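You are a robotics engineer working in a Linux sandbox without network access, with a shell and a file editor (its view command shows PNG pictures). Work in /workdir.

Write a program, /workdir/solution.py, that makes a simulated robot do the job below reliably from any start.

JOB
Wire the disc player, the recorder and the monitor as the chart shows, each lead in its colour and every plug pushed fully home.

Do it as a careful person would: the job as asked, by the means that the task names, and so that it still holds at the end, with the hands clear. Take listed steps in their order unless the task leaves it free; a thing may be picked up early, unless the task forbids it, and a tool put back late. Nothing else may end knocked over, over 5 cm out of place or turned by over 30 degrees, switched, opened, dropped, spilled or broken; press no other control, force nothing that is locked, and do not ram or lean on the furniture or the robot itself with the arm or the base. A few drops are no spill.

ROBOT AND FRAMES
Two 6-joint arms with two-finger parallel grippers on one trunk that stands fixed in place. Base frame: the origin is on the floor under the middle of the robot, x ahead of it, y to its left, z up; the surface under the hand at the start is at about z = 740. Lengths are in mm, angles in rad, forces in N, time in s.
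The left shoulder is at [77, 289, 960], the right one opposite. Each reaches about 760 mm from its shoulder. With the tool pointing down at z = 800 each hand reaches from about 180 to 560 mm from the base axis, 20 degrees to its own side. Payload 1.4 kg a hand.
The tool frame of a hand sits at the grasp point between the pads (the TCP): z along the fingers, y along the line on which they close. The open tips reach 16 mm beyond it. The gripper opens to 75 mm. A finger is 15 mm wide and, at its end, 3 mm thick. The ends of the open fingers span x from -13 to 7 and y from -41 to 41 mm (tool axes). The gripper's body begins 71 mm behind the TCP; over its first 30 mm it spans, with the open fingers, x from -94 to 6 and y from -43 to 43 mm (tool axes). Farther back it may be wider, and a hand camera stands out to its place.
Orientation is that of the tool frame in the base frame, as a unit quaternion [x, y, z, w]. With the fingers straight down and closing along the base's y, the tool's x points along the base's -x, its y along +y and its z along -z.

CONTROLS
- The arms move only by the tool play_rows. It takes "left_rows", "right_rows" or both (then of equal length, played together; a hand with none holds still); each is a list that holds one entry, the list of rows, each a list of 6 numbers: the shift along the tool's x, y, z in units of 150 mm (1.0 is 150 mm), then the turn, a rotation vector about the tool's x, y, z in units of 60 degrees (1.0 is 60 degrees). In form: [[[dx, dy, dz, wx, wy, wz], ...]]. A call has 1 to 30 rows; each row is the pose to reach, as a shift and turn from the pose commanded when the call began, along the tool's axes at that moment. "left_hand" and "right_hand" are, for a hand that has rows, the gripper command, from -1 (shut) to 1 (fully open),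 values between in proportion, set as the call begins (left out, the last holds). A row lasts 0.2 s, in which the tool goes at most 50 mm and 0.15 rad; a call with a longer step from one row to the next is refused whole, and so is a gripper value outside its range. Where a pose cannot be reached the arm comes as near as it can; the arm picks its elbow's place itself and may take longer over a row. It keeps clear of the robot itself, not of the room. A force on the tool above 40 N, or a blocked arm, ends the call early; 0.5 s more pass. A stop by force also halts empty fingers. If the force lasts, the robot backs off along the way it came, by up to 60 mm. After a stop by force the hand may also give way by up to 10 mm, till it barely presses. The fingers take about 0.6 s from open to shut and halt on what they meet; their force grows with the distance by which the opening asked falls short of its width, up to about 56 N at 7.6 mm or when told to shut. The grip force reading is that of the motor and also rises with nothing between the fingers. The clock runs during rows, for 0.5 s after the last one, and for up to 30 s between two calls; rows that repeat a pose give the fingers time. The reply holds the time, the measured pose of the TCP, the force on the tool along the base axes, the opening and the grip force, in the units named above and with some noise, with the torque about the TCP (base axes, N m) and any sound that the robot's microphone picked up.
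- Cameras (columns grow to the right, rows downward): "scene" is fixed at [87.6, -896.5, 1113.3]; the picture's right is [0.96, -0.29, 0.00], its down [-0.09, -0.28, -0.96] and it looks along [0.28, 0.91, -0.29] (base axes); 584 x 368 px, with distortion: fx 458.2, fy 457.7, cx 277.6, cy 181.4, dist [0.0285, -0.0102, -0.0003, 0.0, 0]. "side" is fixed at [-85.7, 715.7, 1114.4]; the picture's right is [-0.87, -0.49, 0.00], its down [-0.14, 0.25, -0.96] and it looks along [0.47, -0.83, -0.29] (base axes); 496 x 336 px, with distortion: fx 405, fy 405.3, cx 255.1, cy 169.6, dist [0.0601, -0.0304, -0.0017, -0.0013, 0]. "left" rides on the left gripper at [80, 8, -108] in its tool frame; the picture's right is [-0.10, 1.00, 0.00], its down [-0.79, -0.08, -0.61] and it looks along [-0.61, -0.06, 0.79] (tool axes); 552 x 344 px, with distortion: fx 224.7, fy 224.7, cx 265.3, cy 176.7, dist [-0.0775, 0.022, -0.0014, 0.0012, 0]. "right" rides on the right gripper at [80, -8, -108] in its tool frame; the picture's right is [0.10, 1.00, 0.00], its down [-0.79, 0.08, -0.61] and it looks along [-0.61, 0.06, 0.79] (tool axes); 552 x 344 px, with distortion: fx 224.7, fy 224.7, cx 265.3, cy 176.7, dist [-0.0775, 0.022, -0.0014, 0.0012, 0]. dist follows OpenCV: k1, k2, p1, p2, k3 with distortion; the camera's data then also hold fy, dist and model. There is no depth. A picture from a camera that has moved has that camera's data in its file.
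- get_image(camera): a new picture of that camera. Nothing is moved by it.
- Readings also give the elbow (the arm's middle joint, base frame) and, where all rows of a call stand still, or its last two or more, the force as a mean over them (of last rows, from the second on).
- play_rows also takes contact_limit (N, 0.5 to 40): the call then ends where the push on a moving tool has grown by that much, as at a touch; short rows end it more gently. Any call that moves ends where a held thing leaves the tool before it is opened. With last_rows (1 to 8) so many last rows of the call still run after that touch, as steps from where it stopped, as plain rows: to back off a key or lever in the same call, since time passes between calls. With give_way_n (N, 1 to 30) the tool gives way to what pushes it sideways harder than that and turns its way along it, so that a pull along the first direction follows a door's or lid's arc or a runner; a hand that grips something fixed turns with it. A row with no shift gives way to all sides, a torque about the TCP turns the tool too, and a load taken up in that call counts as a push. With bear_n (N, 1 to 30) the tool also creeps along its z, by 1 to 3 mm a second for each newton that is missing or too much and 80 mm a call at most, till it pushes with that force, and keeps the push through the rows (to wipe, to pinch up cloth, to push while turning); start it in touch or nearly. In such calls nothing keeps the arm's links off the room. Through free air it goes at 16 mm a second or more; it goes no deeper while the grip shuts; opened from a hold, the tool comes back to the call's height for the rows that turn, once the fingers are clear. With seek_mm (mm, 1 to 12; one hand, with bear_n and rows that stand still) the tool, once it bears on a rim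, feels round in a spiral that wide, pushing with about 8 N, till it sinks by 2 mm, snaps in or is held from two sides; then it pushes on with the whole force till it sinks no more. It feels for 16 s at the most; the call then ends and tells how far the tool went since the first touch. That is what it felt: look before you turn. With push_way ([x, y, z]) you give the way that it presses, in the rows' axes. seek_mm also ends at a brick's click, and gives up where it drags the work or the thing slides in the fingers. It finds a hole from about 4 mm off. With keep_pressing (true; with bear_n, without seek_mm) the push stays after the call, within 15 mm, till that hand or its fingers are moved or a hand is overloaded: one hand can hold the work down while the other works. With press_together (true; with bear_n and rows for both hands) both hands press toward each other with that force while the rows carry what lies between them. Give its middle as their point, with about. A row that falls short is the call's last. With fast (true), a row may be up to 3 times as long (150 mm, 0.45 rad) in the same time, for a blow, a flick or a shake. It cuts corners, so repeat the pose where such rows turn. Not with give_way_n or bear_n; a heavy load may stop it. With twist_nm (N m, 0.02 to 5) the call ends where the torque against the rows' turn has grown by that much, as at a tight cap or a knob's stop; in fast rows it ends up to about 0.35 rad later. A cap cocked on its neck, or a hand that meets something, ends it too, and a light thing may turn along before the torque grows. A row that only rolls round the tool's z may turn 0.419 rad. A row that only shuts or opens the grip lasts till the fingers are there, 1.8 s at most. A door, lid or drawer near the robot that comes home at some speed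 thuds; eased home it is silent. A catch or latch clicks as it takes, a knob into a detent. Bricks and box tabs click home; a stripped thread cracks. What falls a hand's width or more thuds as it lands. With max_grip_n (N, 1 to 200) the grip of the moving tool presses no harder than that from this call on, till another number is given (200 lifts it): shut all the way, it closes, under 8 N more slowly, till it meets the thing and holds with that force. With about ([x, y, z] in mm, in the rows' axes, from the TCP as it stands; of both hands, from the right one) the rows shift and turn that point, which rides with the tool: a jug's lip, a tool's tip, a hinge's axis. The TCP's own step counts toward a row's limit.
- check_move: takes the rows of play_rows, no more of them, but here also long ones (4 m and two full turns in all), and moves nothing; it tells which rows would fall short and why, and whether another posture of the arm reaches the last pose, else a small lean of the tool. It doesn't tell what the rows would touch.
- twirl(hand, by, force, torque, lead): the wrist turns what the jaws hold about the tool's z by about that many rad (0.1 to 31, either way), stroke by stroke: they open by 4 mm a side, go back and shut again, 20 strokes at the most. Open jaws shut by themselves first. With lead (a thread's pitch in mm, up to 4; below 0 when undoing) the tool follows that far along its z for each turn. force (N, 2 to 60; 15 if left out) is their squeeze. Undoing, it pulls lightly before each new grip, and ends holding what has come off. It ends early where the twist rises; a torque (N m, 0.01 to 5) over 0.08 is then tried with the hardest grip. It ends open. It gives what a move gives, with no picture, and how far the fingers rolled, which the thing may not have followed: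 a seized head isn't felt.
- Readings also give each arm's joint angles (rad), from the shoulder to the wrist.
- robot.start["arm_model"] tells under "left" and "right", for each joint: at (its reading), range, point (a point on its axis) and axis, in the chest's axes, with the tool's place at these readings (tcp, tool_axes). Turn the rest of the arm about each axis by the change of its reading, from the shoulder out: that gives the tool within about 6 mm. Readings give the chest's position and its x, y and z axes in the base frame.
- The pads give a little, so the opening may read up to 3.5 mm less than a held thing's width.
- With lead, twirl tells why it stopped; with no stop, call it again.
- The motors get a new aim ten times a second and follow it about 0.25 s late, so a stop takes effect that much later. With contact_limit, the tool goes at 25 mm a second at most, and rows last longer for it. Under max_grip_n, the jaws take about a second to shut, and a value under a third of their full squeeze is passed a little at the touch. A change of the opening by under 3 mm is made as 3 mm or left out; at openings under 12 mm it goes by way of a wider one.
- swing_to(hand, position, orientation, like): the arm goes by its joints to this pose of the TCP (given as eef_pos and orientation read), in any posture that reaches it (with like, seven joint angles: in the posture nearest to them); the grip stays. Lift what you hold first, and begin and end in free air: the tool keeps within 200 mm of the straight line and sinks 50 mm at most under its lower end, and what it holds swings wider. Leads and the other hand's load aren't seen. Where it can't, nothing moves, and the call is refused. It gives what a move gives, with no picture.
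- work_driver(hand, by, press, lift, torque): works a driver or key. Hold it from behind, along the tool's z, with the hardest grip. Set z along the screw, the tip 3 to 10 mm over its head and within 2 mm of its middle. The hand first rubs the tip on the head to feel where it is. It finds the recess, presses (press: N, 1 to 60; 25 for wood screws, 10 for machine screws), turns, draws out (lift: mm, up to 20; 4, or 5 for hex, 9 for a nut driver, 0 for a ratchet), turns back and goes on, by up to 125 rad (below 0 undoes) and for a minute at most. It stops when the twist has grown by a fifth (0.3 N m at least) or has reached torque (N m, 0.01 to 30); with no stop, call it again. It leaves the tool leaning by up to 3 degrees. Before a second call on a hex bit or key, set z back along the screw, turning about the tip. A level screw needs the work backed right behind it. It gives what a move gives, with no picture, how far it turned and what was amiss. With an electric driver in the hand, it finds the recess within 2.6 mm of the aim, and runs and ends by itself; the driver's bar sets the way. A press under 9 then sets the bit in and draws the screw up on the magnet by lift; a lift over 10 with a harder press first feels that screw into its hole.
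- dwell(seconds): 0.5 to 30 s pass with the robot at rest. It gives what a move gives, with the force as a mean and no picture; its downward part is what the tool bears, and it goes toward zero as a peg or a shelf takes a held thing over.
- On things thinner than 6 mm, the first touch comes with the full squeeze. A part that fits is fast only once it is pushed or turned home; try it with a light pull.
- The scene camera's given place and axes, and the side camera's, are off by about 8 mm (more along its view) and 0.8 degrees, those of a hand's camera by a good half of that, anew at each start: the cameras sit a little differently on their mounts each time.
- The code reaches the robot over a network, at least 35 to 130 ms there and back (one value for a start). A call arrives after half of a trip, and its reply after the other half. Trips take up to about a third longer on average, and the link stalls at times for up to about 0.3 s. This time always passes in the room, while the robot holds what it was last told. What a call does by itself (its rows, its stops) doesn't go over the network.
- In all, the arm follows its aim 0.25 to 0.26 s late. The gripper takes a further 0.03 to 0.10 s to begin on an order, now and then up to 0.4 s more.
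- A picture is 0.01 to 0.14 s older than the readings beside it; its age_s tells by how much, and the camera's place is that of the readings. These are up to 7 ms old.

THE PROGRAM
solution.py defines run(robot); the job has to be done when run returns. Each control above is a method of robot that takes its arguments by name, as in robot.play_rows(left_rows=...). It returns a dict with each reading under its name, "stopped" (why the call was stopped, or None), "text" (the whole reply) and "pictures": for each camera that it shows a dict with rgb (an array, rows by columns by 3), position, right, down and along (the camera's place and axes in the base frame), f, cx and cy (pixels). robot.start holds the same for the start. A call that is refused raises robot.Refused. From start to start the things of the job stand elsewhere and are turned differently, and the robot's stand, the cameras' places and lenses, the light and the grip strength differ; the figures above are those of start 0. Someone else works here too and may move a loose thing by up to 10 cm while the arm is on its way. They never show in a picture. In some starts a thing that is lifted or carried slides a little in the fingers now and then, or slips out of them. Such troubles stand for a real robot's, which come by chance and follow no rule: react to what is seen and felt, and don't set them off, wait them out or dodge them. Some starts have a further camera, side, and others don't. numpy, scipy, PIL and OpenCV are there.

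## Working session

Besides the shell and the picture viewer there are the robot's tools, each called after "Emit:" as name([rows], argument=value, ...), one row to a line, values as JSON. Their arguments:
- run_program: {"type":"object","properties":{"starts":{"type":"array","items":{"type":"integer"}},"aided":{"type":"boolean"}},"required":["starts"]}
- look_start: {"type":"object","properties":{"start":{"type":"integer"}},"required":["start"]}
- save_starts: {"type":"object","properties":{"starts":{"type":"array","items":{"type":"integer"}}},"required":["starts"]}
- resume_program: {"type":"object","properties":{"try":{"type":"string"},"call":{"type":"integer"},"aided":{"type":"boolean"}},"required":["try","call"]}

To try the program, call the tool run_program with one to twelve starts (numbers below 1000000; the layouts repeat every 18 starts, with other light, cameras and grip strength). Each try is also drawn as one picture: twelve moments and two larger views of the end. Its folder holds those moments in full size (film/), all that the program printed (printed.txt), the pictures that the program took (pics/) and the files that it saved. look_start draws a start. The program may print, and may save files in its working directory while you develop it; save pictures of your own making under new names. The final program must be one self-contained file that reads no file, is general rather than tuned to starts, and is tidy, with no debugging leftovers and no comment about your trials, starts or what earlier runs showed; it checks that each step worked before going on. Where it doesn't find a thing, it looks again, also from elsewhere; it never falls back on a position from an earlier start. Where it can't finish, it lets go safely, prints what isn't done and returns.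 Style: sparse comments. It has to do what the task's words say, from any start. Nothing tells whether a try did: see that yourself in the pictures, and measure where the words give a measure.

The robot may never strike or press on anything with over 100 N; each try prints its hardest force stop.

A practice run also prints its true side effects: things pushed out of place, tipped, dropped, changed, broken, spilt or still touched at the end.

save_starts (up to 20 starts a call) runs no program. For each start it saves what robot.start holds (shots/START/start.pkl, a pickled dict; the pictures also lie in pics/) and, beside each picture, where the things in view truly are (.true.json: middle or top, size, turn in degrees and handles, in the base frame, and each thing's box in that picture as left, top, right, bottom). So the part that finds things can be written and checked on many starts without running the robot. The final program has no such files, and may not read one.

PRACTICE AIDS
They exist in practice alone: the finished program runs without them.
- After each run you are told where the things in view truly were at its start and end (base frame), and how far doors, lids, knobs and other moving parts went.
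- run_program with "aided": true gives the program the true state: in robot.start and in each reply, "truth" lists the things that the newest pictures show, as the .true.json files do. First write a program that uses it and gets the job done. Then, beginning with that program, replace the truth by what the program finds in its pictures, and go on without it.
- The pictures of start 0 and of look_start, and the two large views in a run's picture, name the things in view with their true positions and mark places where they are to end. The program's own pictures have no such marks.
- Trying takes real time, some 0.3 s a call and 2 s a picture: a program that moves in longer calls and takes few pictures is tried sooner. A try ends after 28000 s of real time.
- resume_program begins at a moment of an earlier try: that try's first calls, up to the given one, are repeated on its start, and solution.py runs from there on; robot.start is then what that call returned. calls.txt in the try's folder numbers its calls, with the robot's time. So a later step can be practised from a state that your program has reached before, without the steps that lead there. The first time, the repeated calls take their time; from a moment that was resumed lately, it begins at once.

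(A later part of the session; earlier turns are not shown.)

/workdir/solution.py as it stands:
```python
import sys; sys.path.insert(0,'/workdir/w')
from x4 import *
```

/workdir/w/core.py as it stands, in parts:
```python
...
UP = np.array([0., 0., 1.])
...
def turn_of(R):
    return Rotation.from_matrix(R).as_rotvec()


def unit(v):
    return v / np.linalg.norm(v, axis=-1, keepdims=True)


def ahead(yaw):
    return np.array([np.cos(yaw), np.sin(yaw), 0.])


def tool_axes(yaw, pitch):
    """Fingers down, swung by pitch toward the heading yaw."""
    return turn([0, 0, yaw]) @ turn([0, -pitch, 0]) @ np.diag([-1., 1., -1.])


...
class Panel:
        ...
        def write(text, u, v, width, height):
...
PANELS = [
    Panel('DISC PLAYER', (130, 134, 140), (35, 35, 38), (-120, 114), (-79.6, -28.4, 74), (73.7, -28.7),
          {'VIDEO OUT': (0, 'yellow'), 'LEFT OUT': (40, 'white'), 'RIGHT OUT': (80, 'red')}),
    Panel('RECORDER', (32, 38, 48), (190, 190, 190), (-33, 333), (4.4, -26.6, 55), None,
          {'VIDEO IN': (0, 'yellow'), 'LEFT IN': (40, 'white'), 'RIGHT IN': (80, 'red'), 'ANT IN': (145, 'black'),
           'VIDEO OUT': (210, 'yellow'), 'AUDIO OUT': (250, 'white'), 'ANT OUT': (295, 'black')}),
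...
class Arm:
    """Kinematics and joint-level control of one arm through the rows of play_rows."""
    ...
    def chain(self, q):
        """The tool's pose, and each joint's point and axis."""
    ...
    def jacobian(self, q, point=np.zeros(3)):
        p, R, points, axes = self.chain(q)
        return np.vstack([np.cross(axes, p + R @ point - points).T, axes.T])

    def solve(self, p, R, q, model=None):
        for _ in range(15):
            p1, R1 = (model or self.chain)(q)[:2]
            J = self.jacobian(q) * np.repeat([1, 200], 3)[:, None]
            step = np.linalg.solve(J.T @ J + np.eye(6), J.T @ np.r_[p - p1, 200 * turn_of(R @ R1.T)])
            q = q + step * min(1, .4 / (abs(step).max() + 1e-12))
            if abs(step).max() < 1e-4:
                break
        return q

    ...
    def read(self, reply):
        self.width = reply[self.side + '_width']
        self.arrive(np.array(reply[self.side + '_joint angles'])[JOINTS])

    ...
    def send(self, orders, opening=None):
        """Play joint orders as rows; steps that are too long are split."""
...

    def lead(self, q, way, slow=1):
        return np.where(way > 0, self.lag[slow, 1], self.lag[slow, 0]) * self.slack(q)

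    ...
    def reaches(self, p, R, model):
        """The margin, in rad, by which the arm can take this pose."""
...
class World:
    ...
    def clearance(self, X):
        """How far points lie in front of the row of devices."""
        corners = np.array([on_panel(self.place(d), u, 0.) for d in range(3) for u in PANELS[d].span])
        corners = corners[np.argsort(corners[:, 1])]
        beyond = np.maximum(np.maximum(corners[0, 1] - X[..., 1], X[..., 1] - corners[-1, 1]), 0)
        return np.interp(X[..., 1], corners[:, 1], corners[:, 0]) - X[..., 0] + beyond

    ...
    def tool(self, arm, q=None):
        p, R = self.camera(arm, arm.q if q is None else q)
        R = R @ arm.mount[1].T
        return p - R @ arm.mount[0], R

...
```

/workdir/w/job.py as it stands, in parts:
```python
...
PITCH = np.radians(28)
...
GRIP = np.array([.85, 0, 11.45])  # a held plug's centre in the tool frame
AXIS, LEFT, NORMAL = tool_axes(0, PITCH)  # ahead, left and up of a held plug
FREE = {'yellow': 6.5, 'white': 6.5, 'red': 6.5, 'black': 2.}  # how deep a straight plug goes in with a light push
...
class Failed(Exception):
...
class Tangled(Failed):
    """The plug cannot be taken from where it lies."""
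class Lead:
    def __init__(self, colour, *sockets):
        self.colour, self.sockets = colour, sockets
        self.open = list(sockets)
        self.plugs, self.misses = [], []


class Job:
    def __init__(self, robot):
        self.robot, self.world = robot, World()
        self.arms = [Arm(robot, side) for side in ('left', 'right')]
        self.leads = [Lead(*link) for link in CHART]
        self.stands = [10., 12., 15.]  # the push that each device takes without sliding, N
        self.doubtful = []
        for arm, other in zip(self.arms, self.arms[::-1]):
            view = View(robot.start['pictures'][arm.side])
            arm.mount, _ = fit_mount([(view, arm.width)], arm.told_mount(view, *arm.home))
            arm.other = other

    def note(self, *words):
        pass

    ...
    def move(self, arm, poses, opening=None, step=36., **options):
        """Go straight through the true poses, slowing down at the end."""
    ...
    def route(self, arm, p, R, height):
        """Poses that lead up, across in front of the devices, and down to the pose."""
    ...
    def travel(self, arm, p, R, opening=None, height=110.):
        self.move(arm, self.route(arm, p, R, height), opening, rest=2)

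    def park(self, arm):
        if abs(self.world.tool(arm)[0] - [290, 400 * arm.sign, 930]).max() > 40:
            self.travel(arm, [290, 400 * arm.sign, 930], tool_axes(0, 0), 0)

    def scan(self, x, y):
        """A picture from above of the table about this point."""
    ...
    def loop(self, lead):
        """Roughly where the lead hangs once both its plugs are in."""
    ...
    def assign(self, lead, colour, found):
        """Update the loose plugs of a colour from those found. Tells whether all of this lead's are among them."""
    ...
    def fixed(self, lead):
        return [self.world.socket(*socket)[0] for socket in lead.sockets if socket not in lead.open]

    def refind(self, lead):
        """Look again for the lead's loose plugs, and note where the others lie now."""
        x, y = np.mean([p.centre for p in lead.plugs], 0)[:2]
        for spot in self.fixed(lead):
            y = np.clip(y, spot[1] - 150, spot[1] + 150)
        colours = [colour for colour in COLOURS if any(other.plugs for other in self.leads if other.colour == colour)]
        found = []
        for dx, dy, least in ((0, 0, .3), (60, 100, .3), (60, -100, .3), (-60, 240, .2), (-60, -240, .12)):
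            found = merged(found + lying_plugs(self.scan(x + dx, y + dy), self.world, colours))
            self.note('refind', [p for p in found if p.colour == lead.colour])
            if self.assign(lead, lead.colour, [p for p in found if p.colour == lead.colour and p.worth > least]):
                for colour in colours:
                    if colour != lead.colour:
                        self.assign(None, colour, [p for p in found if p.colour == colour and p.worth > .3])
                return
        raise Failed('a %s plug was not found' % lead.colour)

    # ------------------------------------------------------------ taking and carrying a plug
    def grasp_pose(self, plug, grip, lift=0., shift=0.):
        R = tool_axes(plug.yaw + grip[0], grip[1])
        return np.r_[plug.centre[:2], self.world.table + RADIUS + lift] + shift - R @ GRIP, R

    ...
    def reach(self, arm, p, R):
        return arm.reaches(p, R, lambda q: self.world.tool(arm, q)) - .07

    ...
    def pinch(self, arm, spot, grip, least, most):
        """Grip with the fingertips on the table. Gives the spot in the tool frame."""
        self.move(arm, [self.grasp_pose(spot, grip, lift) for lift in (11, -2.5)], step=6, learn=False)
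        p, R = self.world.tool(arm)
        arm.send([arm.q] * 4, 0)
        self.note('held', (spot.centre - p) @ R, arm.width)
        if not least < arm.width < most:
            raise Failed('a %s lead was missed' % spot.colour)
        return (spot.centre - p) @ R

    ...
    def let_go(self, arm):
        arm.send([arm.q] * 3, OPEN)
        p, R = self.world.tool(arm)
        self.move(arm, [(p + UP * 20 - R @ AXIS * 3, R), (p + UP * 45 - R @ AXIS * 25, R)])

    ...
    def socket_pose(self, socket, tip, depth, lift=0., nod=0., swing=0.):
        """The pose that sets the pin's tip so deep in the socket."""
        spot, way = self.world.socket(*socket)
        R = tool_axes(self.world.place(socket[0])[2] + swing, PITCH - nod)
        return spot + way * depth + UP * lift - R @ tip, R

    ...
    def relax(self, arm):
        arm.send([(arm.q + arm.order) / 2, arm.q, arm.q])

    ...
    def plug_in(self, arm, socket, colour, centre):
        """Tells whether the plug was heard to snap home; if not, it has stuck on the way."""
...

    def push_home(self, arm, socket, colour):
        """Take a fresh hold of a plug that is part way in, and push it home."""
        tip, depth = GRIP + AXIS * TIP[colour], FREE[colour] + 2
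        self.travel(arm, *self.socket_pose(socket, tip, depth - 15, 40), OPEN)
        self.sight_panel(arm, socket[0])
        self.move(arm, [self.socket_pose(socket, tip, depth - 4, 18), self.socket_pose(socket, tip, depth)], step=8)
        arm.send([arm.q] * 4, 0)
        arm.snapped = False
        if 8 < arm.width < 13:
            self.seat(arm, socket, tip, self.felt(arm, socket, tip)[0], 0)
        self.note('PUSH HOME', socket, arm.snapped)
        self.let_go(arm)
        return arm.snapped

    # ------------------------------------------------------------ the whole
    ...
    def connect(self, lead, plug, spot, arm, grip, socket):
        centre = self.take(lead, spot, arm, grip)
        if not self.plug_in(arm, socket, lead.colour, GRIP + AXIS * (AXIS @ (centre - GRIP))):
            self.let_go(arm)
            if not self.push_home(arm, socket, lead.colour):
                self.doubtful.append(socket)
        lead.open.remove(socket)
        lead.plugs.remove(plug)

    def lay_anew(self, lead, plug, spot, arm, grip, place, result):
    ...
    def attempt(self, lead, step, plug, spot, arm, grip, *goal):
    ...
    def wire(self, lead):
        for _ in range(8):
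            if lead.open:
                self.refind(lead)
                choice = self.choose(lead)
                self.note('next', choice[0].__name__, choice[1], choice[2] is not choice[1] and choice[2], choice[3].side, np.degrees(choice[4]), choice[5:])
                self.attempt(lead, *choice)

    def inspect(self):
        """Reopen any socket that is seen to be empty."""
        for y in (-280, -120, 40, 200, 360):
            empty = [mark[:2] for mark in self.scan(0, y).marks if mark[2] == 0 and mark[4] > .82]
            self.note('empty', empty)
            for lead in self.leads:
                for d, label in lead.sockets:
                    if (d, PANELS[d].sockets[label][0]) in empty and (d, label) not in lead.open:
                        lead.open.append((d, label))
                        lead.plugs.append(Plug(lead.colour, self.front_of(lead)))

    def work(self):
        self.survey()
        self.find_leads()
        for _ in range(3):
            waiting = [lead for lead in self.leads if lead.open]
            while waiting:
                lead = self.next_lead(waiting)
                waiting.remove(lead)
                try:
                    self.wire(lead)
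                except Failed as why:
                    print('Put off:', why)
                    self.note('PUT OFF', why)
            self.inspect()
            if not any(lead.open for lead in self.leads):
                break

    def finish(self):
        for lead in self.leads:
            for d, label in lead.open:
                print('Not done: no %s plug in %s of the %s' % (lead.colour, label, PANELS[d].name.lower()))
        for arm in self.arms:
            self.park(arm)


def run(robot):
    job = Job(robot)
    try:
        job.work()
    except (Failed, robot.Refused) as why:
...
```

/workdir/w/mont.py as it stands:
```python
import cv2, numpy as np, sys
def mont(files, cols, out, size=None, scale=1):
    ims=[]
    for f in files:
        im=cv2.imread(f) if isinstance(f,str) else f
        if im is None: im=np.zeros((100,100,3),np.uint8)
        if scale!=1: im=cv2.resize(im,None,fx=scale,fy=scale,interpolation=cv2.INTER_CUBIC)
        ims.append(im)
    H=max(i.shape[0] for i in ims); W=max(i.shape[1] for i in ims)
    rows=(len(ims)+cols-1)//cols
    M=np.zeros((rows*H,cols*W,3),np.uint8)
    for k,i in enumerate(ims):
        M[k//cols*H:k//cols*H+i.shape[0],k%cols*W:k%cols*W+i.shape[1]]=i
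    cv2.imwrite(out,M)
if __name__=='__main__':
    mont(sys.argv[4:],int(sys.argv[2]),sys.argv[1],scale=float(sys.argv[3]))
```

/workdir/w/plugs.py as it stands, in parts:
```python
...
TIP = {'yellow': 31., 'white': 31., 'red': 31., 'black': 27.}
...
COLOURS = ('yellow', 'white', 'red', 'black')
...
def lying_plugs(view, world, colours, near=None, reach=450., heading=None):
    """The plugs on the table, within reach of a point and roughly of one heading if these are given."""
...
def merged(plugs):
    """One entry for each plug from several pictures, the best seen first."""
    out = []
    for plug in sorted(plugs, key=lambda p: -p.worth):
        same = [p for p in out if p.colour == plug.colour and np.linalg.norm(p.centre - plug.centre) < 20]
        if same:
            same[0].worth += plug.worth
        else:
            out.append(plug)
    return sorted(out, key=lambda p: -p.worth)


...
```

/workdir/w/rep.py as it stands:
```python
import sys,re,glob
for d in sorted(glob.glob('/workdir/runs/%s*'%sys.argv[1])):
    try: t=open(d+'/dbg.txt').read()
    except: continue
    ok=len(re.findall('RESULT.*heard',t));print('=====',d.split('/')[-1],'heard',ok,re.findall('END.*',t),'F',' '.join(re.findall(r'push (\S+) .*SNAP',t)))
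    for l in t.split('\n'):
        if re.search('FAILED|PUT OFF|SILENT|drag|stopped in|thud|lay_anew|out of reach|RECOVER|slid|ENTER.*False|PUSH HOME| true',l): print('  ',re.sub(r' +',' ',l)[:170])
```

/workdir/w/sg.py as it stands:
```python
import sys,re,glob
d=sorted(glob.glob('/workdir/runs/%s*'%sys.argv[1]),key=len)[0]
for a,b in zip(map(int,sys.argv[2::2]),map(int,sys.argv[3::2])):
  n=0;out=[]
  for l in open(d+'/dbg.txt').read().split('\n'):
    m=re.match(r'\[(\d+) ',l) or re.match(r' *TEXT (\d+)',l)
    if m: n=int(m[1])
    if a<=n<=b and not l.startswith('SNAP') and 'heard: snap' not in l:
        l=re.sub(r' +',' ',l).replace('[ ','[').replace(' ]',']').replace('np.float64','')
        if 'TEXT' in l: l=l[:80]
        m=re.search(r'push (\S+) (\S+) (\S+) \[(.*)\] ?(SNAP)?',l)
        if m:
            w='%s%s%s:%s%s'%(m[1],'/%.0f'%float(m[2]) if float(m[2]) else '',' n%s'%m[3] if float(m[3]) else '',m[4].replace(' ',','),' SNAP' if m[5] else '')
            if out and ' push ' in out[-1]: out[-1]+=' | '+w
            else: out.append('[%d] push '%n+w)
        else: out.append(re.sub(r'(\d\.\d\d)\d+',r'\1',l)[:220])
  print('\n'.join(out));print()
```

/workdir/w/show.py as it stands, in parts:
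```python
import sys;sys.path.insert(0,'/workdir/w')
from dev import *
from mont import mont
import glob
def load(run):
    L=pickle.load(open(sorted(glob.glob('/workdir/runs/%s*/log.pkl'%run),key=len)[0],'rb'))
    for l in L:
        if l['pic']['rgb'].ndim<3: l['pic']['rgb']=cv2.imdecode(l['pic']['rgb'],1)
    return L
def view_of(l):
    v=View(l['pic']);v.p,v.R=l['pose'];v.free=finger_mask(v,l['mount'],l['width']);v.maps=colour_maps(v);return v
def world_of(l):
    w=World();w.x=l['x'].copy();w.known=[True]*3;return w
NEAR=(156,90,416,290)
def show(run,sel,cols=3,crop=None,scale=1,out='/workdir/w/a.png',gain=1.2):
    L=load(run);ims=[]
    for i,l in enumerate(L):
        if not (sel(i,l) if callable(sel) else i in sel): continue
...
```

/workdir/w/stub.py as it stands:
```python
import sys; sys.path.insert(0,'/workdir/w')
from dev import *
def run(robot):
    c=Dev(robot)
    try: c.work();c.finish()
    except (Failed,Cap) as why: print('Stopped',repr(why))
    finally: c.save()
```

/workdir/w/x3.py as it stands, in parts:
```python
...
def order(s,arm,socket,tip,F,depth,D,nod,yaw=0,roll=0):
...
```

```bash
cd /workdir && cat w/ed.py && cp w/core.py w/core_v4.py && cp w/job.py w/job_v4.py && cp w/plugs.py w/plugs_v4.py && python3 - <<'E'
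import sys;sys.path.insert(0,'w')
def sub(f,a,b):
    s=open(f).read();assert s.count(a)==1,(s.count(a),a);open(f,'w').write(s.replace(a,b))
C,P,J='w/core.py','w/plugs.py','w/job.py'
sub(C,'''        for _ in range(15):
            p1, R1 = (model or self.chain)(q)[:2]
            J = self.jacobian(q) * np.repeat([1, 200], 3)[:, None]
            step = np.linalg.solve(J.T @ J + np.eye(6), J.T @ np.r_[p - p1, 200 * turn_of(R @ R1.T)])
            q = q + step * min(1, .4 / (abs(step).max() + 1e-12))
''','''        """The joint angles that come nearest to the pose, with the elbow kept bent."""
        low, high = self.limits[:, 0] + [0, 0, .15, 0, 0, 0], self.limits[:, 1]
        for _ in range(15):
            p1, R1 = (model or self.chain)(q)[:2]
            J = self.jacobian(q) * np.repeat([1, 200], 3)[:, None]
            error = np.r_[p - p1, 200 * turn_of(R @ R1.T)]
            step = np.linalg.solve(J.T @ J + np.eye(6), J.T @ error)
            J = J * np.where(step < 0, q > low, q < high)
            step = np.linalg.solve(J.T @ J + np.eye(6), J.T @ error)
            q = np.clip(q + step * min(1, .4 / (abs(step).max() + 1e-12)), low, high)
''')
sub(P,'''    """One entry for each plug from several pictures, the best seen first."""
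    out = []
    for plug in sorted(plugs, key=lambda p: -p.worth):
        same = [p for p in out if p.colour == plug.colour and np.linalg.norm(p.centre - plug.centre) < 20]
        if same:
            same[0].worth += plug.worth
''','''    """One entry for each plug from several pictures, the best seen first."""
    out = []
    for plug in sorted(plugs, key=lambda p: -p.worth):
        same = [p for p in out if p.colour == plug.colour and np.linalg.norm(p.centre - plug.centre) < 20
                and (p.view is not plug.view or min(p.worth, plug.worth) < .25)]
        if same:
            min(same, key=lambda p: np.linalg.norm(p.centre - plug.centre)).worth += plug.worth
''')
sub(J,'''        self.move(arm, self.route(arm, p, R, height), opening, rest=2)
''','''        done = self.move(arm, self.route(arm, p, R, height), opening, rest=2)
        if not done and np.linalg.norm(self.world.tool(arm)[0] - p) > 60 or arm.strain() > 45:
            self.relax(arm)
            raise Tangled('the %s hand was held back' % arm.side)
''')
sub(C,'''    def lead(self, q, way, slow=1):
''','''    def strain(self):
        """How far the tool trails its order."""
        return np.linalg.norm(self.chain(self.order)[0] - self.chain(self.q)[0])

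    def lead(self, q, way, slow=1):
''')
sub(J,'''        p, R = self.world.tool(arm)
        arm.send([arm.q] * 4, 0)
        self.note('held', (spot.centre - p) @ R, arm.width)
''','''        p, R = self.world.tool(arm)
        if p[2] - self.grasp_pose(spot, grip)[0][2] > 4.5:
            raise Tangled('the fingers did not get down beside a %s lead' % spot.colour)
        arm.send([arm.q] * 4, 0)
        self.note('held', (spot.centre - p) @ R, arm.width)
''')
sub(J,'''    def refind(self, lead):
        """Look again for the lead's loose plugs, and note where the others lie now."""
        x, y = np.mean([p.centre for p in lead.plugs], 0)[:2]
        for spot in self.fixed(lead):
            y = np.clip(y, spot[1] - 150, spot[1] + 150)
        colours = [colour for colour in COLOURS if any(other.plugs for other in self.leads if other.colour == colour)]
        found = []
        for dx, dy, least in ((0, 0, .3), (60, 100, .3), (60, -100, .3), (-60, 240, .2), (-60, -240, .12)):
            found = merged(found + lying_plugs(self.scan(x + dx, y + dy), self.world, colours))
            self.note('refind', [p for p in found if p.colour == lead.colour])
            if self.assign(lead, lead.colour, [p for p in found if p.colour == lead.colour and p.worth > least]):
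                for colour in colours:
                    if colour != lead.colour:
                        self.assign(None, colour, [p for p in found if p.colour == colour and p.worth > .3])
                return
        raise Failed('a %s plug was not found' % lead.colour)
''','''    def loose_plugs(self, view):
        """The plugs that a picture shows; those in line with a plug that is in, or with its cable, count less."""
        found = lying_plugs(view, self.world, {lead.colour for lead in self.leads if lead.plugs})
        for plug in found:
            leads = [lead for lead in self.leads if lead.colour == plug.colour]
            X = np.vstack([np.empty((0, 3))] + [self.loop(lead) for lead in leads if not lead.open]
                          + [spot - 25 * ahead(0) for lead in leads for spot in self.fixed(lead)])
            X[:, 2] -= np.interp(self.world.clearance(X), (50, 130), (0, 40))
            gap = np.linalg.norm(np.cross(X - view.p, unit(plug.centre - view.p)), axis=1).min(initial=99)
            plug.worth *= np.clip(gap / 35, .1, 1)
        return found

    def refind(self, lead):
        """Look again for the lead's loose plugs, and note where the others lie now."""
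        x, y = np.mean([p.centre for p in lead.plugs], 0)[:2]
        for spot in self.fixed(lead):
            y = np.clip(y, spot[1] - 150, spot[1] + 150)
        lead.looks += 1
        y += 25 * (lead.looks % 3 - 1) * (lead.looks > 2)
        found = []
        for dx, dy, least in ((0, 0, .3), (60, 100, .3), (60, -100, .3), (-60, 240, .2), (-60, -240, .12)):
            found = merged(found + self.loose_plugs(self.scan(x + dx, y + dy)))
            own = [p for p in found if p.colour == lead.colour and p.worth > least]
            self.note('refind', [p for p in found if p.colour == lead.colour and p.worth > .1])
            if self.assign(lead, lead.colour, own):
                break
        else:
            if not self.assign(lead, lead.colour, own * 2):  # one plug may hide the other
                raise Failed('a %s plug was not found' % lead.colour)
        for colour in {p.colour for p in found} - {lead.colour}:
            self.assign(None, colour, [p for p in found if p.colour == colour and p.worth > .3])
''')
sub(J,'''        self.plugs, self.misses = [], []
''','''        self.plugs, self.misses, self.unsure = [], [], []
        self.looks = 0
''')
sub(J,'''        self.doubtful = []
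''','')
sub(J,'''    def push_home(self, arm, socket, colour):
        """Take a fresh hold of a plug that is part way in, and push it home."""
        tip, depth = GRIP + AXIS * TIP[colour], FREE[colour] + 2
''','''    def push_home(self, arm, lead, socket):
        """Take a fresh hold of a plug that is part way in, and push it home."""
        tip, depth = GRIP + AXIS * TIP[lead.colour], FREE[lead.colour] + 2
''')
sub(J,'''        self.note('PUSH HOME', socket, arm.snapped)
        self.let_go(arm)
        return arm.snapped
''','''        self.note('PUSH HOME', socket, arm.snapped)
        if arm.snapped:
            lead.unsure.remove(socket)
''')
sub(J,'''        if not self.plug_in(arm, socket, lead.colour, GRIP + AXIS * (AXIS @ (centre - GRIP))):
            self.let_go(arm)
            if not self.push_home(arm, socket, lead.colour):
                self.doubtful.append(socket)
        lead.open.remove(socket)
        lead.plugs.remove(plug)
''','''        if not self.plug_in(arm, socket, lead.colour, GRIP + AXIS * (AXIS @ (centre - GRIP))):
            lead.unsure.append(socket)
        lead.open.remove(socket)
        lead.plugs.remove(plug)
''')
sub(J,'''                self.attempt(lead, *choice)

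''','''                self.attempt(lead, *choice)
                self.make_sure(lead)

    def make_sure(self, lead):
        """Push again on the plugs that were not heard to snap home."""
        for socket in list(lead.unsure):
            arm = max(self.arms, key=lambda arm: self.reach(arm, *self.socket_pose(socket, GRIP + AXIS * 31, 12)))
            self.push_home(arm, lead, socket)
            self.let_go(arm)

''')
sub(J,'''                        lead.open.append((d, label))
''','''                        lead.open.append((d, label))
                        lead.unsure = [socket for socket in lead.unsure if socket != (d, label)]
''')
sub(J,'''            waiting = [lead for lead in self.leads if lead.open]
''','''            waiting = [lead for lead in self.leads if lead.open or lead.unsure]
''')
sub(J,'''                    self.wire(lead)
''','''                    self.make_sure(lead)
                    self.wire(lead)
''')
sub(J,'''            if not any(lead.open for lead in self.leads):
''','''            if not any(lead.open or lead.unsure for lead in self.leads):
''')
sub(J,'''                print('Not done: no %s plug in %s of the %s' % (lead.colour, label, PANELS[d].name.lower()))
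        for arm in self.arms:
            self.park(arm)
''','''                print('Not done: no %s plug in %s of the %s' % (lead.colour, label, PANELS[d].name.lower()))
            for d, label in lead.unsure:
                print('Not done: the plug in %s of the %s may not be home' % (label, PANELS[d].name.lower()))
        for arm in self.arms:
            try:
                self.park(arm)
            except (Failed, self.robot.Refused) as why:
                print('Not done:', why)
''')
E
python3 - <<'E'
import sys;sys.path.insert(0,'/workdir/w')
from dev import *
import core_v4,time
st=pickle.load(open('/workdir/runs/039_start13/snap_p640.pkl','rb'));w=st['world'];rng=np.random.default_rng(0)
diff=0;n=0;t=0
for k in range(600):
    a=st['arms'][k%2];p=np.array([rng.uniform(250,600),rng.uniform(-450,450),rng.uniform(750,930)]);R=tool_axes(rng.uniform(-3,3),rng.choice([0,PITCH]))
    m=lambda q:w.tool(a,q)
    t0=time.time();r1=a.reaches(p,R,m);t+=time.time()-t0
    s=Arm.solve;Arm.solve=core_v4.Arm.solve;r0=a.reaches(p,R,m);Arm.solve=s
    n+=r0>.02
    if (r0>.02)!=(r1>.02): print(a.side,p,r0,r1)
print(n,t/600)
a=st['arms'][0];q=np.array([0.716,1.354,0.333,1.035,1.876,0.552]);p,R=w.tool(a,q)
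np.set_printoptions(precision=3)
for d in (0,10,20,40,80,160):
    qq=a.solve(p+UP*20+ahead(-.3)*d,R,q,lambda q:w.tool(a,q));p1,R1=w.tool(a,qq);print(d,qq,p1-p,turn_of(R1@R.T))
E
```

```text
def sub(s,a,b):
    assert s.count(a)==1,(s.count(a),a)
    return s.replace(a,b)
def between(s,a,b,new):
    i=s.index(a);j=s.index(b,i);return s[:i]+new+s[j:]
189 0.007439866463343303
0 [0.716 1.406 0.185 1.166 1.876 0.552] [-6.849  6.436  7.988] [0.023 0.025 0.001]
10 [0.709 1.392 0.185 1.143 1.873 0.546] [ 0.495  4.465 17.496] [-0. -0. -0.]
20 [0.702 1.396 0.185 1.138 1.87  0.539] [ 3.482  6.974 15.827] [-0. -0. -0.]
40 [0.69  1.403 0.185 1.131 1.863 0.527] [ 8.273 12.213 11.94 ] [ 0.002  0.003 -0.   ]
80 [0.67  1.423 0.185 1.135 1.855 0.508] [12.444 23.338  0.088] [ 0.02   0.023 -0.001]
160 [0.648 1.459 0.185 1.15  1.849 0.485] [ 13.214  39.635 -21.636] [ 0.059  0.064 -0.001]
```

```bash
cd /workdir && sed -i 's/self.limits\[:, 0\] + \[0, 0, .15, 0, 0, 0\]/self.limits[:, 0] + [0, 0, .35, 0, 0, 0]/' w/core.py && python3 - <<'E'
import sys;sys.path.insert(0,'/workdir/w')
from dev import *
st=pickle.load(open('/workdir/runs/039_start13/snap_p640.pkl','rb'));w=st['world']
a=st['arms'][0];q=np.array([0.716,1.354,0.333,1.035,1.876,0.552]);p,R=w.tool(a,q)
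np.set_printoptions(precision=3)
for e in np.arange(0,.8,.1):
    qq=q.copy();qq[2]=e;c=a.chain(qq);print(round(e,1),np.linalg.det(a.jacobian(qq))/1e6,np.linalg.norm(c[2][3]-c[2][1]))
for d in (-20,-10,-5,0,10,20,40,80,160):
    qq=a.solve(p+UP*20+ahead(-.3)*d,R,q,lambda q:w.tool(a,q));p1,R1=w.tool(a,qq);print(d,qq,p1-p-UP*20-ahead(-.3)*d,turn_of(R1@R.T))
E
```

```text
0.0 -8.392654403227445 512.5018493803763
0.1 -4.973577580600414 514.9557315374851
0.2 -1.443073591293551 516.1231586742538
0.3 2.1105791787882358 516.0012083133688
0.4 5.598392947890394 514.590185737204
0.5 8.933691787947048 511.89362323779255
0.6 12.035043834595928 507.9182714403107
0.7 14.828992788208073 502.6740827302826
-20 [0.731 1.129 0.702 0.896 1.883 0.566] [0.001 0.    0.   ] [ 0. -0. -0.]
-10 [0.723 1.218 0.526 0.98  1.879 0.559] [0. 0. 0.] [ 0.  0. -0.]
-5 [0.719 1.289 0.385 1.048 1.878 0.555] [-0.076  0.072 -0.023] [-0.    -0.001 -0.   ]
0 [0.716 1.291 0.385 1.034 1.875 0.549] [-1.308  1.228 -0.381] [-0.007 -0.009 -0.002]
10 [0.708 1.297 0.385 1.005 1.872 0.538] [-3.832  3.532 -1.075] [-0.02  -0.025 -0.006]
20 [0.701 1.302 0.385 0.975 1.868 0.527] [-6.433  5.828 -1.742] [-0.033 -0.042 -0.011]
40 [0.687 1.313 0.385 0.916 1.86  0.506] [-11.886  10.414  -2.985] [-0.058 -0.077 -0.019]
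80 [0.662 1.338 0.385 0.795 1.846 0.468] [-23.926  19.701  -5.073] [-0.105 -0.149 -0.034]
160 [0.62  1.392 0.385 0.557 1.819 0.402] [-53.848  39.812  -7.304] [-0.19  -0.297 -0.06 ]
```

```bash
cd /workdir && python3 - <<'E'
s=open('w/core.py').read()
a="low, high = self.limits[:, 0] + [0, 0, .35, 0, 0, 0], self.limits[:, 1]"
assert a in s
s=s.replace(a,"low, high = np.minimum(self.limits[:, 0] + [0, 0, .35, 0, 0, 0], q), self.limits[:, 1]")
open('w/core.py','w').write(s)
E
cp w/stub.py solution.py; python3 -m pyflakes w/job.py 2>&1 | grep -v "may be undefined\|import \*" | head; grep -n "doubtful\|push_home" w/job.py w/dev.py
```

```text
python3.13: No module named pyflakes
w/job.py:510:    def push_home(self, arm, lead, socket):
w/job.py:648:            self.push_home(arm, lead, socket)
```

Emit:
run_program(starts=[20,24,31,32], aided=true)

```text
start 20: the program ran to its end; ended at 812 s after 460 calls; force stops 0; side effects: none; picture: runs/049_start20/film.png
truly, at the start (base frame, mm): yellow lead middle [369.0, 351.0, 743.0]; yellow plug middle [453.0, 426.0, 746.0], turned -69.0 degrees; yellow plug middle [482.0, 352.0, 746.0], turned -69.0 degrees; white lead middle [389.0, 83.0, 743.0]; white plug middle [495.0, 107.0, 746.0], turned -99.0 degrees; white plug middle [483.0, 28.0, 746.0], turned -99.0 degrees; red lead middle [365.0, 194.0, 743.0]; red plug middle [471.0, 228.0, 746.0], turned -93.0 degrees; red plug middle [467.0, 148.0, 746.0], turned -93.0 degrees; black lead middle [316.0, 94.0, 744.0]; black plug middle [423.0, 90.0, 747.0], turned -112.0 degrees; black plug middle [391.0, 17.0, 746.0], turned -114.0 degrees; yellow lead middle [379.0, -245.0, 743.0]; yellow plug middle [467.0, -175.0, 746.0], turned -73.0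 degrees; yellow plug middle [491.0, -251.0, 746.0], turned -73.0 degrees; white lead middle [243.0, -94.0, 742.0]
truly, at the end (base frame, mm): yellow lead middle [440.0, 255.0, 766.0]; yellow plug middle [536.0, 340.0, 785.0], turned -90.0 degrees; yellow plug middle [536.0, 170.0, 785.0], turned -90.0 degrees; white lead middle [446.0, 206.0, 764.0]; white plug middle [536.0, 300.0, 785.0], turned -89.0 degrees; white plug middle [536.0, 130.0, 785.0], turned -90.0 degrees; red lead middle [445.0, 186.0, 760.0]; red plug middle [536.0, 260.0, 785.0], turned -90.0 degrees; red plug middle [536.0, 90.0, 785.0], turned -90.0 degrees; black lead middle [438.0, -170.0, 764.0]; black plug middle [534.0, -125.0, 785.0], turned -90.0 degrees; black plug middle [534.0, -225.0, 785.0], turned -90.0 degrees; yellow lead middle [452.0, -154.0, 762.0]; yellow plug middle [536.0, -40.0, 785.0], turned -89.0 degrees; yellow plug middle [535.0, -267.0, 785.0], turned -91.0 degrees; white lead middle [456.0, -190.0, 768.0]
Trying again: a cable lay beside a black plug

start 24: the program ran to its end; ended at 719 s after 432 calls; force stops 0; side effects: none; picture: runs/049_start24/film.png
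truly, at the start (base frame, mm): yellow lead middle [303.0, 244.0, 744.0]; yellow plug middle [401.0, 298.0, 746.0], turned -81.0 degrees; yellow plug middle [413.0, 219.0, 746.0], turned -82.0 degrees; white lead middle [412.0, 114.0, 743.0]; white plug middle [520.0, 121.0, 746.0], turned -108.0 degrees; white plug middle [496.0, 45.0, 746.0], turned -109.0 degrees; red lead middle [298.0, 208.0, 743.0]; red plug middle [403.0, 255.0, 746.0], turned -82.0 degrees; red plug middle [402.0, 178.0, 746.0], turned -87.0 degrees; black lead middle [292.0, 19.0, 744.0]; black plug middle [388.0, 47.0, 746.0], turned -98.0 degrees; black plug middle [394.0, -14.0, 747.0], turned -87.0 degrees; yellow lead middle [298.0, -246.0, 743.0]; yellow plug middle [409.0, -264.0, 746.0], turned -121.0 degrees; yellow plug middle [368.0, -333.0, 746.0], turned -121.0 degrees; white lead middle [351.0, -65.0, 743.0]
truly, at the end (base frame, mm): yellow lead middle [466.0, 246.0, 775.0]; yellow plug middle [536.0, 338.0, 785.0], turned -90.0 degrees; yellow plug middle [558.0, 174.0, 785.0], turned -89.0 degrees; white lead middle [489.0, 218.0, 813.0]; white plug middle [537.0, 298.0, 785.0], turned -89.0 degrees; white plug middle [558.0, 134.0, 785.0], turned -90.0 degrees; red lead middle [452.0, 172.0, 763.0]; red plug middle [537.0, 257.0, 785.0], turned -89.0 degrees; red plug middle [559.0, 95.0, 785.0], turned -90.0 degrees; black lead middle [451.0, -166.0, 763.0]; black plug middle [557.0, -121.0, 785.0], turned -90.0 degrees; black plug middle [534.0, -225.0, 785.0], turned -91.0 degrees; yellow lead middle [463.0, -146.0, 771.0]; yellow plug middle [559.0, -36.0, 785.0], turned -89.0 degrees; yellow plug middle [536.0, -267.0, 785.0], turned -91.0 degrees; white lead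 middle [470.0, -187.0, 766.0]

start 31: the program ran to its end; ended at 1566 s after 815 calls; force stops 0; side effects: av black lead3 a is still touched; picture: runs/049_start31/film.png
truly, at the start (base frame, mm): yellow lead middle [261.0, 393.0, 743.0]; yellow plug middle [370.0, 424.0, 746.0], turned -95.0 degrees; yellow plug middle [363.0, 344.0, 746.0], turned -95.0 degrees; white lead middle [254.0, 123.0, 746.0]; white plug middle [355.0, 165.0, 747.0], turned -88.0 degrees; white plug middle [356.0, 85.0, 747.0], turned -89.0 degrees; red lead middle [332.0, 179.0, 744.0]; red plug middle [427.0, 242.0, 746.0], turned -78.0 degrees; red plug middle [441.0, 165.0, 746.0], turned -75.0 degrees; black lead middle [334.0, 88.0, 744.0]; black plug middle [441.0, 77.0, 746.0], turned -114.0 degrees; black plug middle [404.0, 8.0, 746.0], turned -118.0 degrees; yellow lead middle [295.0, -242.0, 743.0]; yellow plug middle [407.0, -250.0, 746.0], turned -115.0 degrees; yellow plug middle [373.0, -323.0, 746.0], turned -115.0 degrees; white lead middle [314.0, -117.0, 743.0]
truly, at the end (base frame, mm): yellow lead middle [399.0, 292.0, 764.0]; yellow plug middle [493.0, 388.0, 785.0], turned -86.0 degrees; yellow plug middle [491.0, 205.0, 785.0], turned -85.0 degrees; white lead middle [406.0, 254.0, 765.0]; white plug middle [495.0, 348.0, 785.0], turned -86.0 degrees; white plug middle [494.0, 165.0, 785.0], turned -85.0 degrees; red lead middle [407.0, 211.0, 762.0]; red plug middle [498.0, 309.0, 785.0], turned -86.0 degrees; red plug middle [498.0, 125.0, 785.0], turned -85.0 degrees; black lead middle [228.0, 419.0, 838.0]; black plug middle [273.0, 417.0, 911.0], turned -86.0 degrees; black plug middle [179.0, 409.0, 672.0], turned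 28.0 degrees; yellow lead middle [402.0, -96.0, 764.0]; yellow plug middle [510.0, -5.0, 785.0], turned -84.0 degrees; yellow plug middle [463.0, -217.0, 785.0], turned -91.0 degrees; white lead middle [408.0, -142.0, 766.0]
Trying again: a black plug had moved
Trying again: the recorder was lost from sight
Trying again: a black lead was missed
Trying again: a black plug had moved
Not done: no black plug in ANT OUT of the recorder
Not done: no black plug in ANT IN of the monitor

start 32: the program ran to its end; ended at 1196 s after 618 calls; force stops 1, the hardest at 40 N; side effects: none; picture: runs/049_start32/film.png
truly, at the start (base frame, mm): yellow lead middle [286.0, 409.0, 743.0]; yellow plug middle [398.0, 419.0, 746.0], turned -106.0 degrees; yellow plug middle [376.0, 342.0, 746.0], turned -106.0 degrees; white lead middle [334.0, 118.0, 743.0]; white plug middle [436.0, 158.0, 746.0], turned -89.0 degrees; white plug middle [436.0, 78.0, 746.0], turned -89.0 degrees; red lead middle [285.0, 268.0, 743.0]; red plug middle [393.0, 300.0, 746.0], turned -95.0 degrees; red plug middle [387.0, 220.0, 746.0], turned -94.0 degrees; black lead middle [362.0, -3.0, 743.0]; black plug middle [457.0, 46.0, 746.0], turned -84.0 degrees; black plug middle [465.0, -33.0, 746.0], turned -84.0 degrees; yellow lead middle [271.0, -256.0, 743.0]; yellow plug middle [364.0, -193.0, 746.0], turned -77.0 degrees; yellow plug middle [382.0, -271.0, 746.0], turned -77.0 degrees; white lead middle [268.0, -35.0, 743.0]
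truly, at the end (base frame, mm): yellow lead middle [403.0, 308.0, 763.0]; yellow plug middle [501.0, 390.0, 785.0], turned -86.0 degrees; yellow plug middle [496.0, 221.0, 785.0], turned -89.0 degrees; white lead middle [410.0, 261.0, 762.0]; white plug middle [504.0, 350.0, 785.0], turned -86.0 degrees; white plug middle [496.0, 181.0, 785.0], turned -89.0 degrees; red lead middle [422.0, 226.0, 782.0]; red plug middle [507.0, 311.0, 785.0], turned -86.0 degrees; red plug middle [497.0, 141.0, 785.0], turned -89.0 degrees; black lead middle [433.0, -154.0, 757.0]; black plug middle [498.0, -74.0, 785.0], turned -89.0 degrees; black plug middle [534.0, -176.0, 785.0], turned -86.0 degrees; yellow lead middle [434.0, -109.0, 766.0]; yellow plug middle [499.0, 10.0, 785.0], turned -88.0 degrees; yellow plug middle [536.0, -217.0, 785.0], turned -90.0 degrees; white lead middle [456.0, -203.0, 763.0]
Trying again: a cable caught
Trying again: a cable caught
Trying again: a white plug sat askew in the fingers
Trying again: a white plug had moved
Trying again: a cable caught
Trying again: a white plug had moved
Trying again: a white plug had moved
Trying again: a white plug had moved
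Trying again: a white plug had moved
Trying again: a white plug had moved
Trying again: a white plug had moved
Trying again: a white plug had moved
Trying again: a white plug had moved
Trying again: a white plug had moved
Trying again: the fingers did not get down beside a white lead
Trying again: the fingers did not get down beside a white lead
Trying again: a white lead was missed
Trying again: a white plug had moved
Trying again: a white plug had moved
Trying again: a white plug had moved
Trying again: a white plug had moved
Trying again: a white plug had moved
Trying again: a white plug had moved
Trying again: a white lead was missed
Trying again: a white plug had moved
Not done: no white plug in AUDIO OUT of the recorder
```

```bash
cd /workdir; python3 w/rep.py 049 | cut -c1-150 | head -90
```

```text
===== 049_start20 heard 12 ['END t 1312 calls 460'] F 11 15 9 13 11 11 13 13 11 11 13 13
   [81 #24] drag [ 3.4 -2.1 -8.4]
   [82 #24] true [522.0, 128.0, 776.0] tilt 0 yaw -1.0
   [82 #24] ENTER white (1, 'LEFT IN') (0, 0) 2.0 False
   [188 #47] drag [ 0.1 -0.7 -0.5]
   [189 #47] true [536.0, 130.0, 785.0] tilt 0 yaw 0.0
   [221 #54] drag [5. 0.1 0.9]
   [222 #54] true [536.0, 130.0, 785.0] tilt 0 yaw 0.0
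   [261 #63] drag [-1.3 -0.1 -0.9]
   [262 #63] true [525.0, -226.0, 784.0] tilt -1 yaw 0.0
   [277 #67] FAILED a cable lay beside a black plug
   [283 #69] next lay_anew <black 454 -93 29° w2.22> <black 396 -124 32° w0.00> right [ 0. 28.] (<black 335 -221 56° w0.00>, <black 376 -170 53° w0.00
   [315 #75] drag [-1.4 -0.8 -1.1]
   [316 #75] true [525.0, -125.0, 783.0] tilt -1 yaw 1.0
===== 049_start24 heard 12 ['END t 1243 calls 432'] F 13 11 9 13 11 11 9 13 11 11 13 9
   [136 #38] drag [ -1.1 -0.1 -10.8]
   [137 #38] true [545.0, 173.0, 775.0] tilt -7 yaw -2.0
   [137 #38] ENTER yellow (1, 'VIDEO IN') (0, 0) -2.1 False
   [147 #40] drag [ 5.7 1.3 -2.1]
   [148 #40] true [549.0, 175.0, 788.0] tilt -7 yaw -2.0
   [206 #54] drag [ 6.2 -0.1 -1. ]
   [207 #54] true [552.0, 135.0, 787.0] tilt -5 yaw -1.0
   [238 #61] drag [-3.2 0.2 -8.7]
   [239 #61] true [522.0, 260.0, 772.0] tilt -4 yaw -2.0
   [239 #61] ENTER red (0, 'RIGHT OUT') (0, 0) -4.4 False
   [315 #77] drag [-0. -1.1 -1.8]
   [316 #77] true [525.0, -225.0, 784.0] tilt -1 yaw 0.0
   [347 #84] drag [ 0.5 -0.4 -0.7]
   [348 #84] true [551.0, -121.0, 786.0] tilt -1 yaw 1.0
===== 049_start31 heard 10 ['END t 2655 calls 815'] F 9 9 13 11 11 9 9 9 13 11
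   [108 #31] drag [ 5. -0.4 -0.7]
   [117 #33] next lay_anew <red 471 130 -12° w2.57> <red 426 140 -14° w0.00> left [ 0. 28.] (<red 405 100 28° w0.00>, <red 445 123 31° w0.00>)
   [181 #46] drag [ 0.3 -1.4 -8.6]
   [182 #46] true [472.0, 218.0, 776.0] tilt -1 yaw -1.0
   [182 #46] ENTER yellow (1, 'VIDEO IN') (0, 0) 0.1 False
   [193 #48] drag [ 8.4 -0.2 -1.6]
   [194 #48] true [480.0, 220.0, 785.0] tilt 0 yaw 0.0
   [349 #87] FAILED a black plug had moved
   [385 #94] drag [ 7. -3.6 -9.2]
   [386 #94] true [470.0, -77.0, 778.0] tilt -12 yaw 174.0
   [386 #94] ENTER black (1, 'ANT OUT') (0, 0) 7.9 False
   [398 #96] drag [-0.4 -1.4 -7.6]
   [399 #96] true [471.0, -74.0, 778.0] tilt -12 yaw 174.0
   [399 #96] ENTER black (1, 'ANT OUT') (0, 2.2) 0.5 False
   [410 #98] drag [-1.6 -1.8 -7.7]
   [411 #98] true [471.0, -73.0, 777.0] tilt -12 yaw 174.0
   [411 #98] ENTER black (1, 'ANT OUT') (1.7, 0) -1.1 False
   [422 #100] drag [ 1.8 -1.5 -0.7]
   [423 #100] true [472.0, -76.0, 784.0] tilt -11 yaw 175.0
   [429 #101] slid 0.0 [17. -7.5 4.4]
   [432 #102] slid 0.1 [ 25.4 -10.7 4.2]
   [449 #106] FAILED the recorder was lost from sight
   [455 #107] RECOVER 1 False (np.float64(516.7001507822777), np.float64(186.90551669830913), np.float64(-0.032572828416355906), np.float64(786.433273
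   [455 #107] next lay_anew <black 395 28 -169° w1.63> <black 429 50 -91° w0.00> left [0. 0.] (<black 318 78 25° w0.00>, <black 353 56 -52° w0.00>)
   [460 #107] FAILED a black lead was missed
   [464 #108] RECOVER 1 True (np.float64(513.0199803975518), np.float64(179.36869395796748), np.float64(0.04205255721816671), np.float64(786.445358665
   [464 #108] next lay_anew <black 374 24 -169° w1.63> False right [180. 28.] (<black 366 22 -40° w0.00>, <black 366 22 -40° w0.00>)
   [471 #110] FAILED a black plug had moved
   [476 #111] next lay_anew <black 374 24 -170° w1.63> False right [180. 28.] (<black 367 23 -40° w0.00>, <black 367 23 -40° w0.00>)
   [495 #114] next lay_anew <black 372 17 -117° w1.63> False left [ 0. 28.] (<black 367 23 0° w0.00>, <black 367 23 0° w0.00>)
   [510 #117] next lay_anew <black 373 25 -87° w1.63> False left [ 0. 28.] (<black 367 23 0° w0.00>, <black 367 23 0° w0.00>)
   [526 #120] next lay_anew <black 374 20 -80° w1.63> False left [ 0. 28.] (<black 367 23 0° w0.00>, <black 367 23 0° w0.00>)
   [553 #128] next lay_anew <black 375 21 -78° w1.63> False left [ 0. 28.] (<black 367 23 0° w0.00>, <black 367 23 0° w0.00>)
   [568 #131] next lay_anew <black 378 22 -75° w1.63> <black 353 54 -6° w0.00> left [0. 0.] (<black 308 59 24° w0.00>, <black 346 43 -45° w0.00>)
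   [578 #132] next lay_anew <black 325 33 -114° w1.63> False left [ 0. 28.] (<black 337 23 0° w0.00>, <black 337 23 0° w0.00>)
   [594 #135] next lay_anew <black 338 21 -97° w1.63> False left [ 0. 28.] (<black 337 23 0° w0.00>, <black 337 23 0° w0.00>)
   [609 #138] next lay_anew <black 340 16 -91° w1.63> False left [ 0. 28.] (<black 337 23 0° w0.00>, <black 337 23 0° w0.00>)
   [624 #141] next lay_anew <black 343 19 -86° w1.63> False left [ 0. 28.] (<black 338 23 0° w0.00>, <black 338 23 0° w0.00>)
   [640 #144] next lay_anew <black 341 22 -87° w1.63> False left [ 0. 28.] (<black 338 23 0° w0.00>, <black 338 23 0° w0.00>)
   [655 #147] next lay_anew <black 343 23 -85° w1.63> False left [ 0. 28.] (<black 338 23 0° w0.00>, <black 338 23 0° w0.00>)
   [682 #155] next lay_anew <black 341 19 -87° w1.63> False left [ 0. 28.] (<black 338 23 0° w0.00>, <black 338 23 0° w0.00>)
   [698 #158] next lay_anew <black 345 22 -84° w1.63> False left [ 0. 28.] (<black 338 23 0° w0.00>, <black 338 23 0° w0.00>)
   [713 #161] next lay_anew <black 341 26 -88° w1.63> False left [ 0. 28.] (<black 338 23 0° w0.00>, <black 338 23 0° w0.00>)
   [728 #164] next lay_anew <black 338 23 -89° w1.63> False left [ 0. 28.] (<black 338 23 0° w0.00>, <black 338 23 0° w0.00>)
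   [743 #167] next lay_anew <black 344 23 -80° w1.63> False left [ 0. 28.] (<black 338 23 0° w0.00>, <black 338 23 0° w0.00>)
   [759 #170] next lay_anew <black 338 24 -86° w1.63> False left [ 0. 28.] (<black 338 23 0° w0.00>, <black 338 23 0° w0.00>)
   [774 #173] next lay_anew <black 335 24 -85° w1.63> False left [ 0. 28.] (<black 338 23 0° w0.00>, <black 338 23 0° w0.00>)
   [789 #176] next lay_anew <black 341 26 -80° w1.63> False left [ 0. 28.] (<black 338 23 0° w0.00>, <black 338 23 0° w0.00>)
===== 049_start32 heard 11 ['END t 1801 calls 618'] F 11 11 9 11 11 11 13 13 9 11 11
   [77 #24] drag [ 6.4 -0.1 0. ]
   [78 #24] true [491.0, 141.0, 785.0] tilt 0 yaw 1.0
   [154 #42] FAILED a cable caught
   [190 #51] next lay_anew <white 458 174 -47° w2.05> <white 426 207 -35° w0.00> left [ 0. 28.] (<white 347 220 -6° w0.00>, <white 391 206 -18° w0.00>
   [197 #51] FAILED a cable caught
   [258 #65] drag [3.8 0.4 0.1]
   [259 #65] true [528.0, -175.0, 785.0] tilt -1 yaw 1.0
   [297 #73] drag [ 2.4 -0.6 -0.9]
   [298 #73] true [492.0, -75.0, 785.0] tilt -1 yaw 2.0
   [321 #79] FAILED a white plug sat askew in the fingers
   [348 #85] drag [ 0.8 -0.1 -11.5]
```

```bash
cd /workdir && python3 w/sg.py 049_start31 340 384 449 540| cut -c1-200 | grep -v "shift\|aim"; python3 -c "
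import sys;sys.path.insert(0,'w')
from show import *
show('049_start31',[85,86,87,88,89,90,91,92,114,117,119,120],cols=3)
"
```

```text
[340 #84] RESULT (2, 'AUDIO IN') heard
[343 #85] order [('black', 1)] 0
[343 #85] ==== lead black ((1, 'ANT OUT'), (2, 'ANT IN')) t 933
[346 #86] refind [<black 405 31 77° w0.55>, <black 388 10 -61° w0.54>]
[346 #86] next connect <black 388 10 -61° w2.72> False right [0. 28.] ((2, 'ANT IN'),)
[349 #87] seen [<black 387 12 -69° w0.31>, <black 410 44 -109° w0.12>]
[349 #87] FAILED a black plug had moved
[355 #88] refind [<black 388 10 -61° w0.60>, <black 405 31 77° w0.49>]
[355 #88] next connect <black 405 31 77° w1.63> False right [0. 28.] ((1, 'ANT OUT'),)
[359 #89] seen [<black 404 38 82° w0.32>, <black 387 10 118° w0.29>, <black 381 27 103° w0.12>]
[362 #90] seen [<black 403 35 92° w0.19>]
[362 #90] fouling 0
[364 #90] held [0.8 0. 11.7] 11.6
[369 #91] tip None
[371 #92] tip None
[383] push 3:-1.,-3.6,-1.6 | 7:7.9,-6.7,1.7

[449 #106] FAILED the recorder was lost from sight
[455 #107] RECOVER 1 False ((516.70), (186.90), (-0.03), (786.43))
[455 #107] refind [<black 269 150 -171° w0.75>, <black 395 28 -169° w0.40>]
[455 #107] next lay_anew <black 395 28 -169° w1.63> <black 429 50 -91° w0.00> left [0. 0.] (<black 318 78 25° w0.00>, <black 353 56 -52° w0.00>)
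[460 #107] held [0.5 1.2 8.5] 0.0
[460 #107] FAILED a black lead was missed
[464 #108] RECOVER 1 True ((513.01), (179.36), (0.04), (786.44))
[464 #108] refind [<black 265 150 -170° w0.66>, <black 374 24 -169° w0.38>]
[464 #108] next lay_anew <black 374 24 -169° w1.63> False right [180. 28.] (<black 366 22 -40° w0.00>, <black 366 22 -40° w0.00>)
[467 #109] seen [<black 376 24 -169° w0.50>]
[471 #110] seen [<black 389 28 -160° w0.32>]
[471 #110] FAILED a black plug had moved
[476 #111] refind [<black 265 150 -170° w0.56>, <black 374 24 -170° w0.34>]
[476 #111] next lay_anew <black 374 24 -170° w1.63> False right [180. 28.] (<black 367 23 -40° w0.00>, <black 367 23 -40° w0.00>)
[479 #112] seen [<black 376 25 -169° w0.47>]
[483 #113] seen [<black 383 26 -165° w0.38>]
[483 #113] fouling 0
[485 #113] held [-0.4 1.9 10.5] 11.3
[495 #114] refind [<black 261 149 -173° w0.62>, <black 372 17 -117° w0.52>]
[495 #114] next lay_anew <black 372 17 -117° w1.63> False left [0. 28.] (<black 367 23 0° w0.00>, <black 367 23 0° w0.00>)
[497 #115] seen [<black 372 13 -118° w0.52>]
[500 #116] look locate left 0 jump [0.5 0.1 -0.2]
[500 #116] seen []
[500 #116] fouling 0
[502 #116] held [-0.5 2.3 11.9] 11.3
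[510 #117] refind [<black 263 150 -176° w0.68>, <black 373 25 -87° w0.56>]
[510 #117] next lay_anew <black 373 25 -87° w1.63> False left [0. 28.] (<black 367 23 0° w0.00>, <black 367 23 0° w0.00>)
[512 #118] seen [<black 373 21 -85° w0.53>]
[515 #119] seen [<black 376 26 -99° w0.17>]
[515 #119] fouling 0
[517 #119] held [-0.4 2.1 11.6] 11.3
[526 #120] refind [<black 262 150 -179° w0.52>, <black 374 20 -80° w0.46>]
[526 #120] next lay_anew <black 374 20 -80° w1.63> False left [0. 28.] (<black 367 23 0° w0.00>, <black 367 23 0° w0.00>)
[528 #121] seen [<black 375 21 -77° w0.50>]
[531 #122] seen [<black 375 26 -87° w0.13>]
[531 #122] fouling 0
[533 #122] held [-0.6 0.6 11.9] 11.3
```

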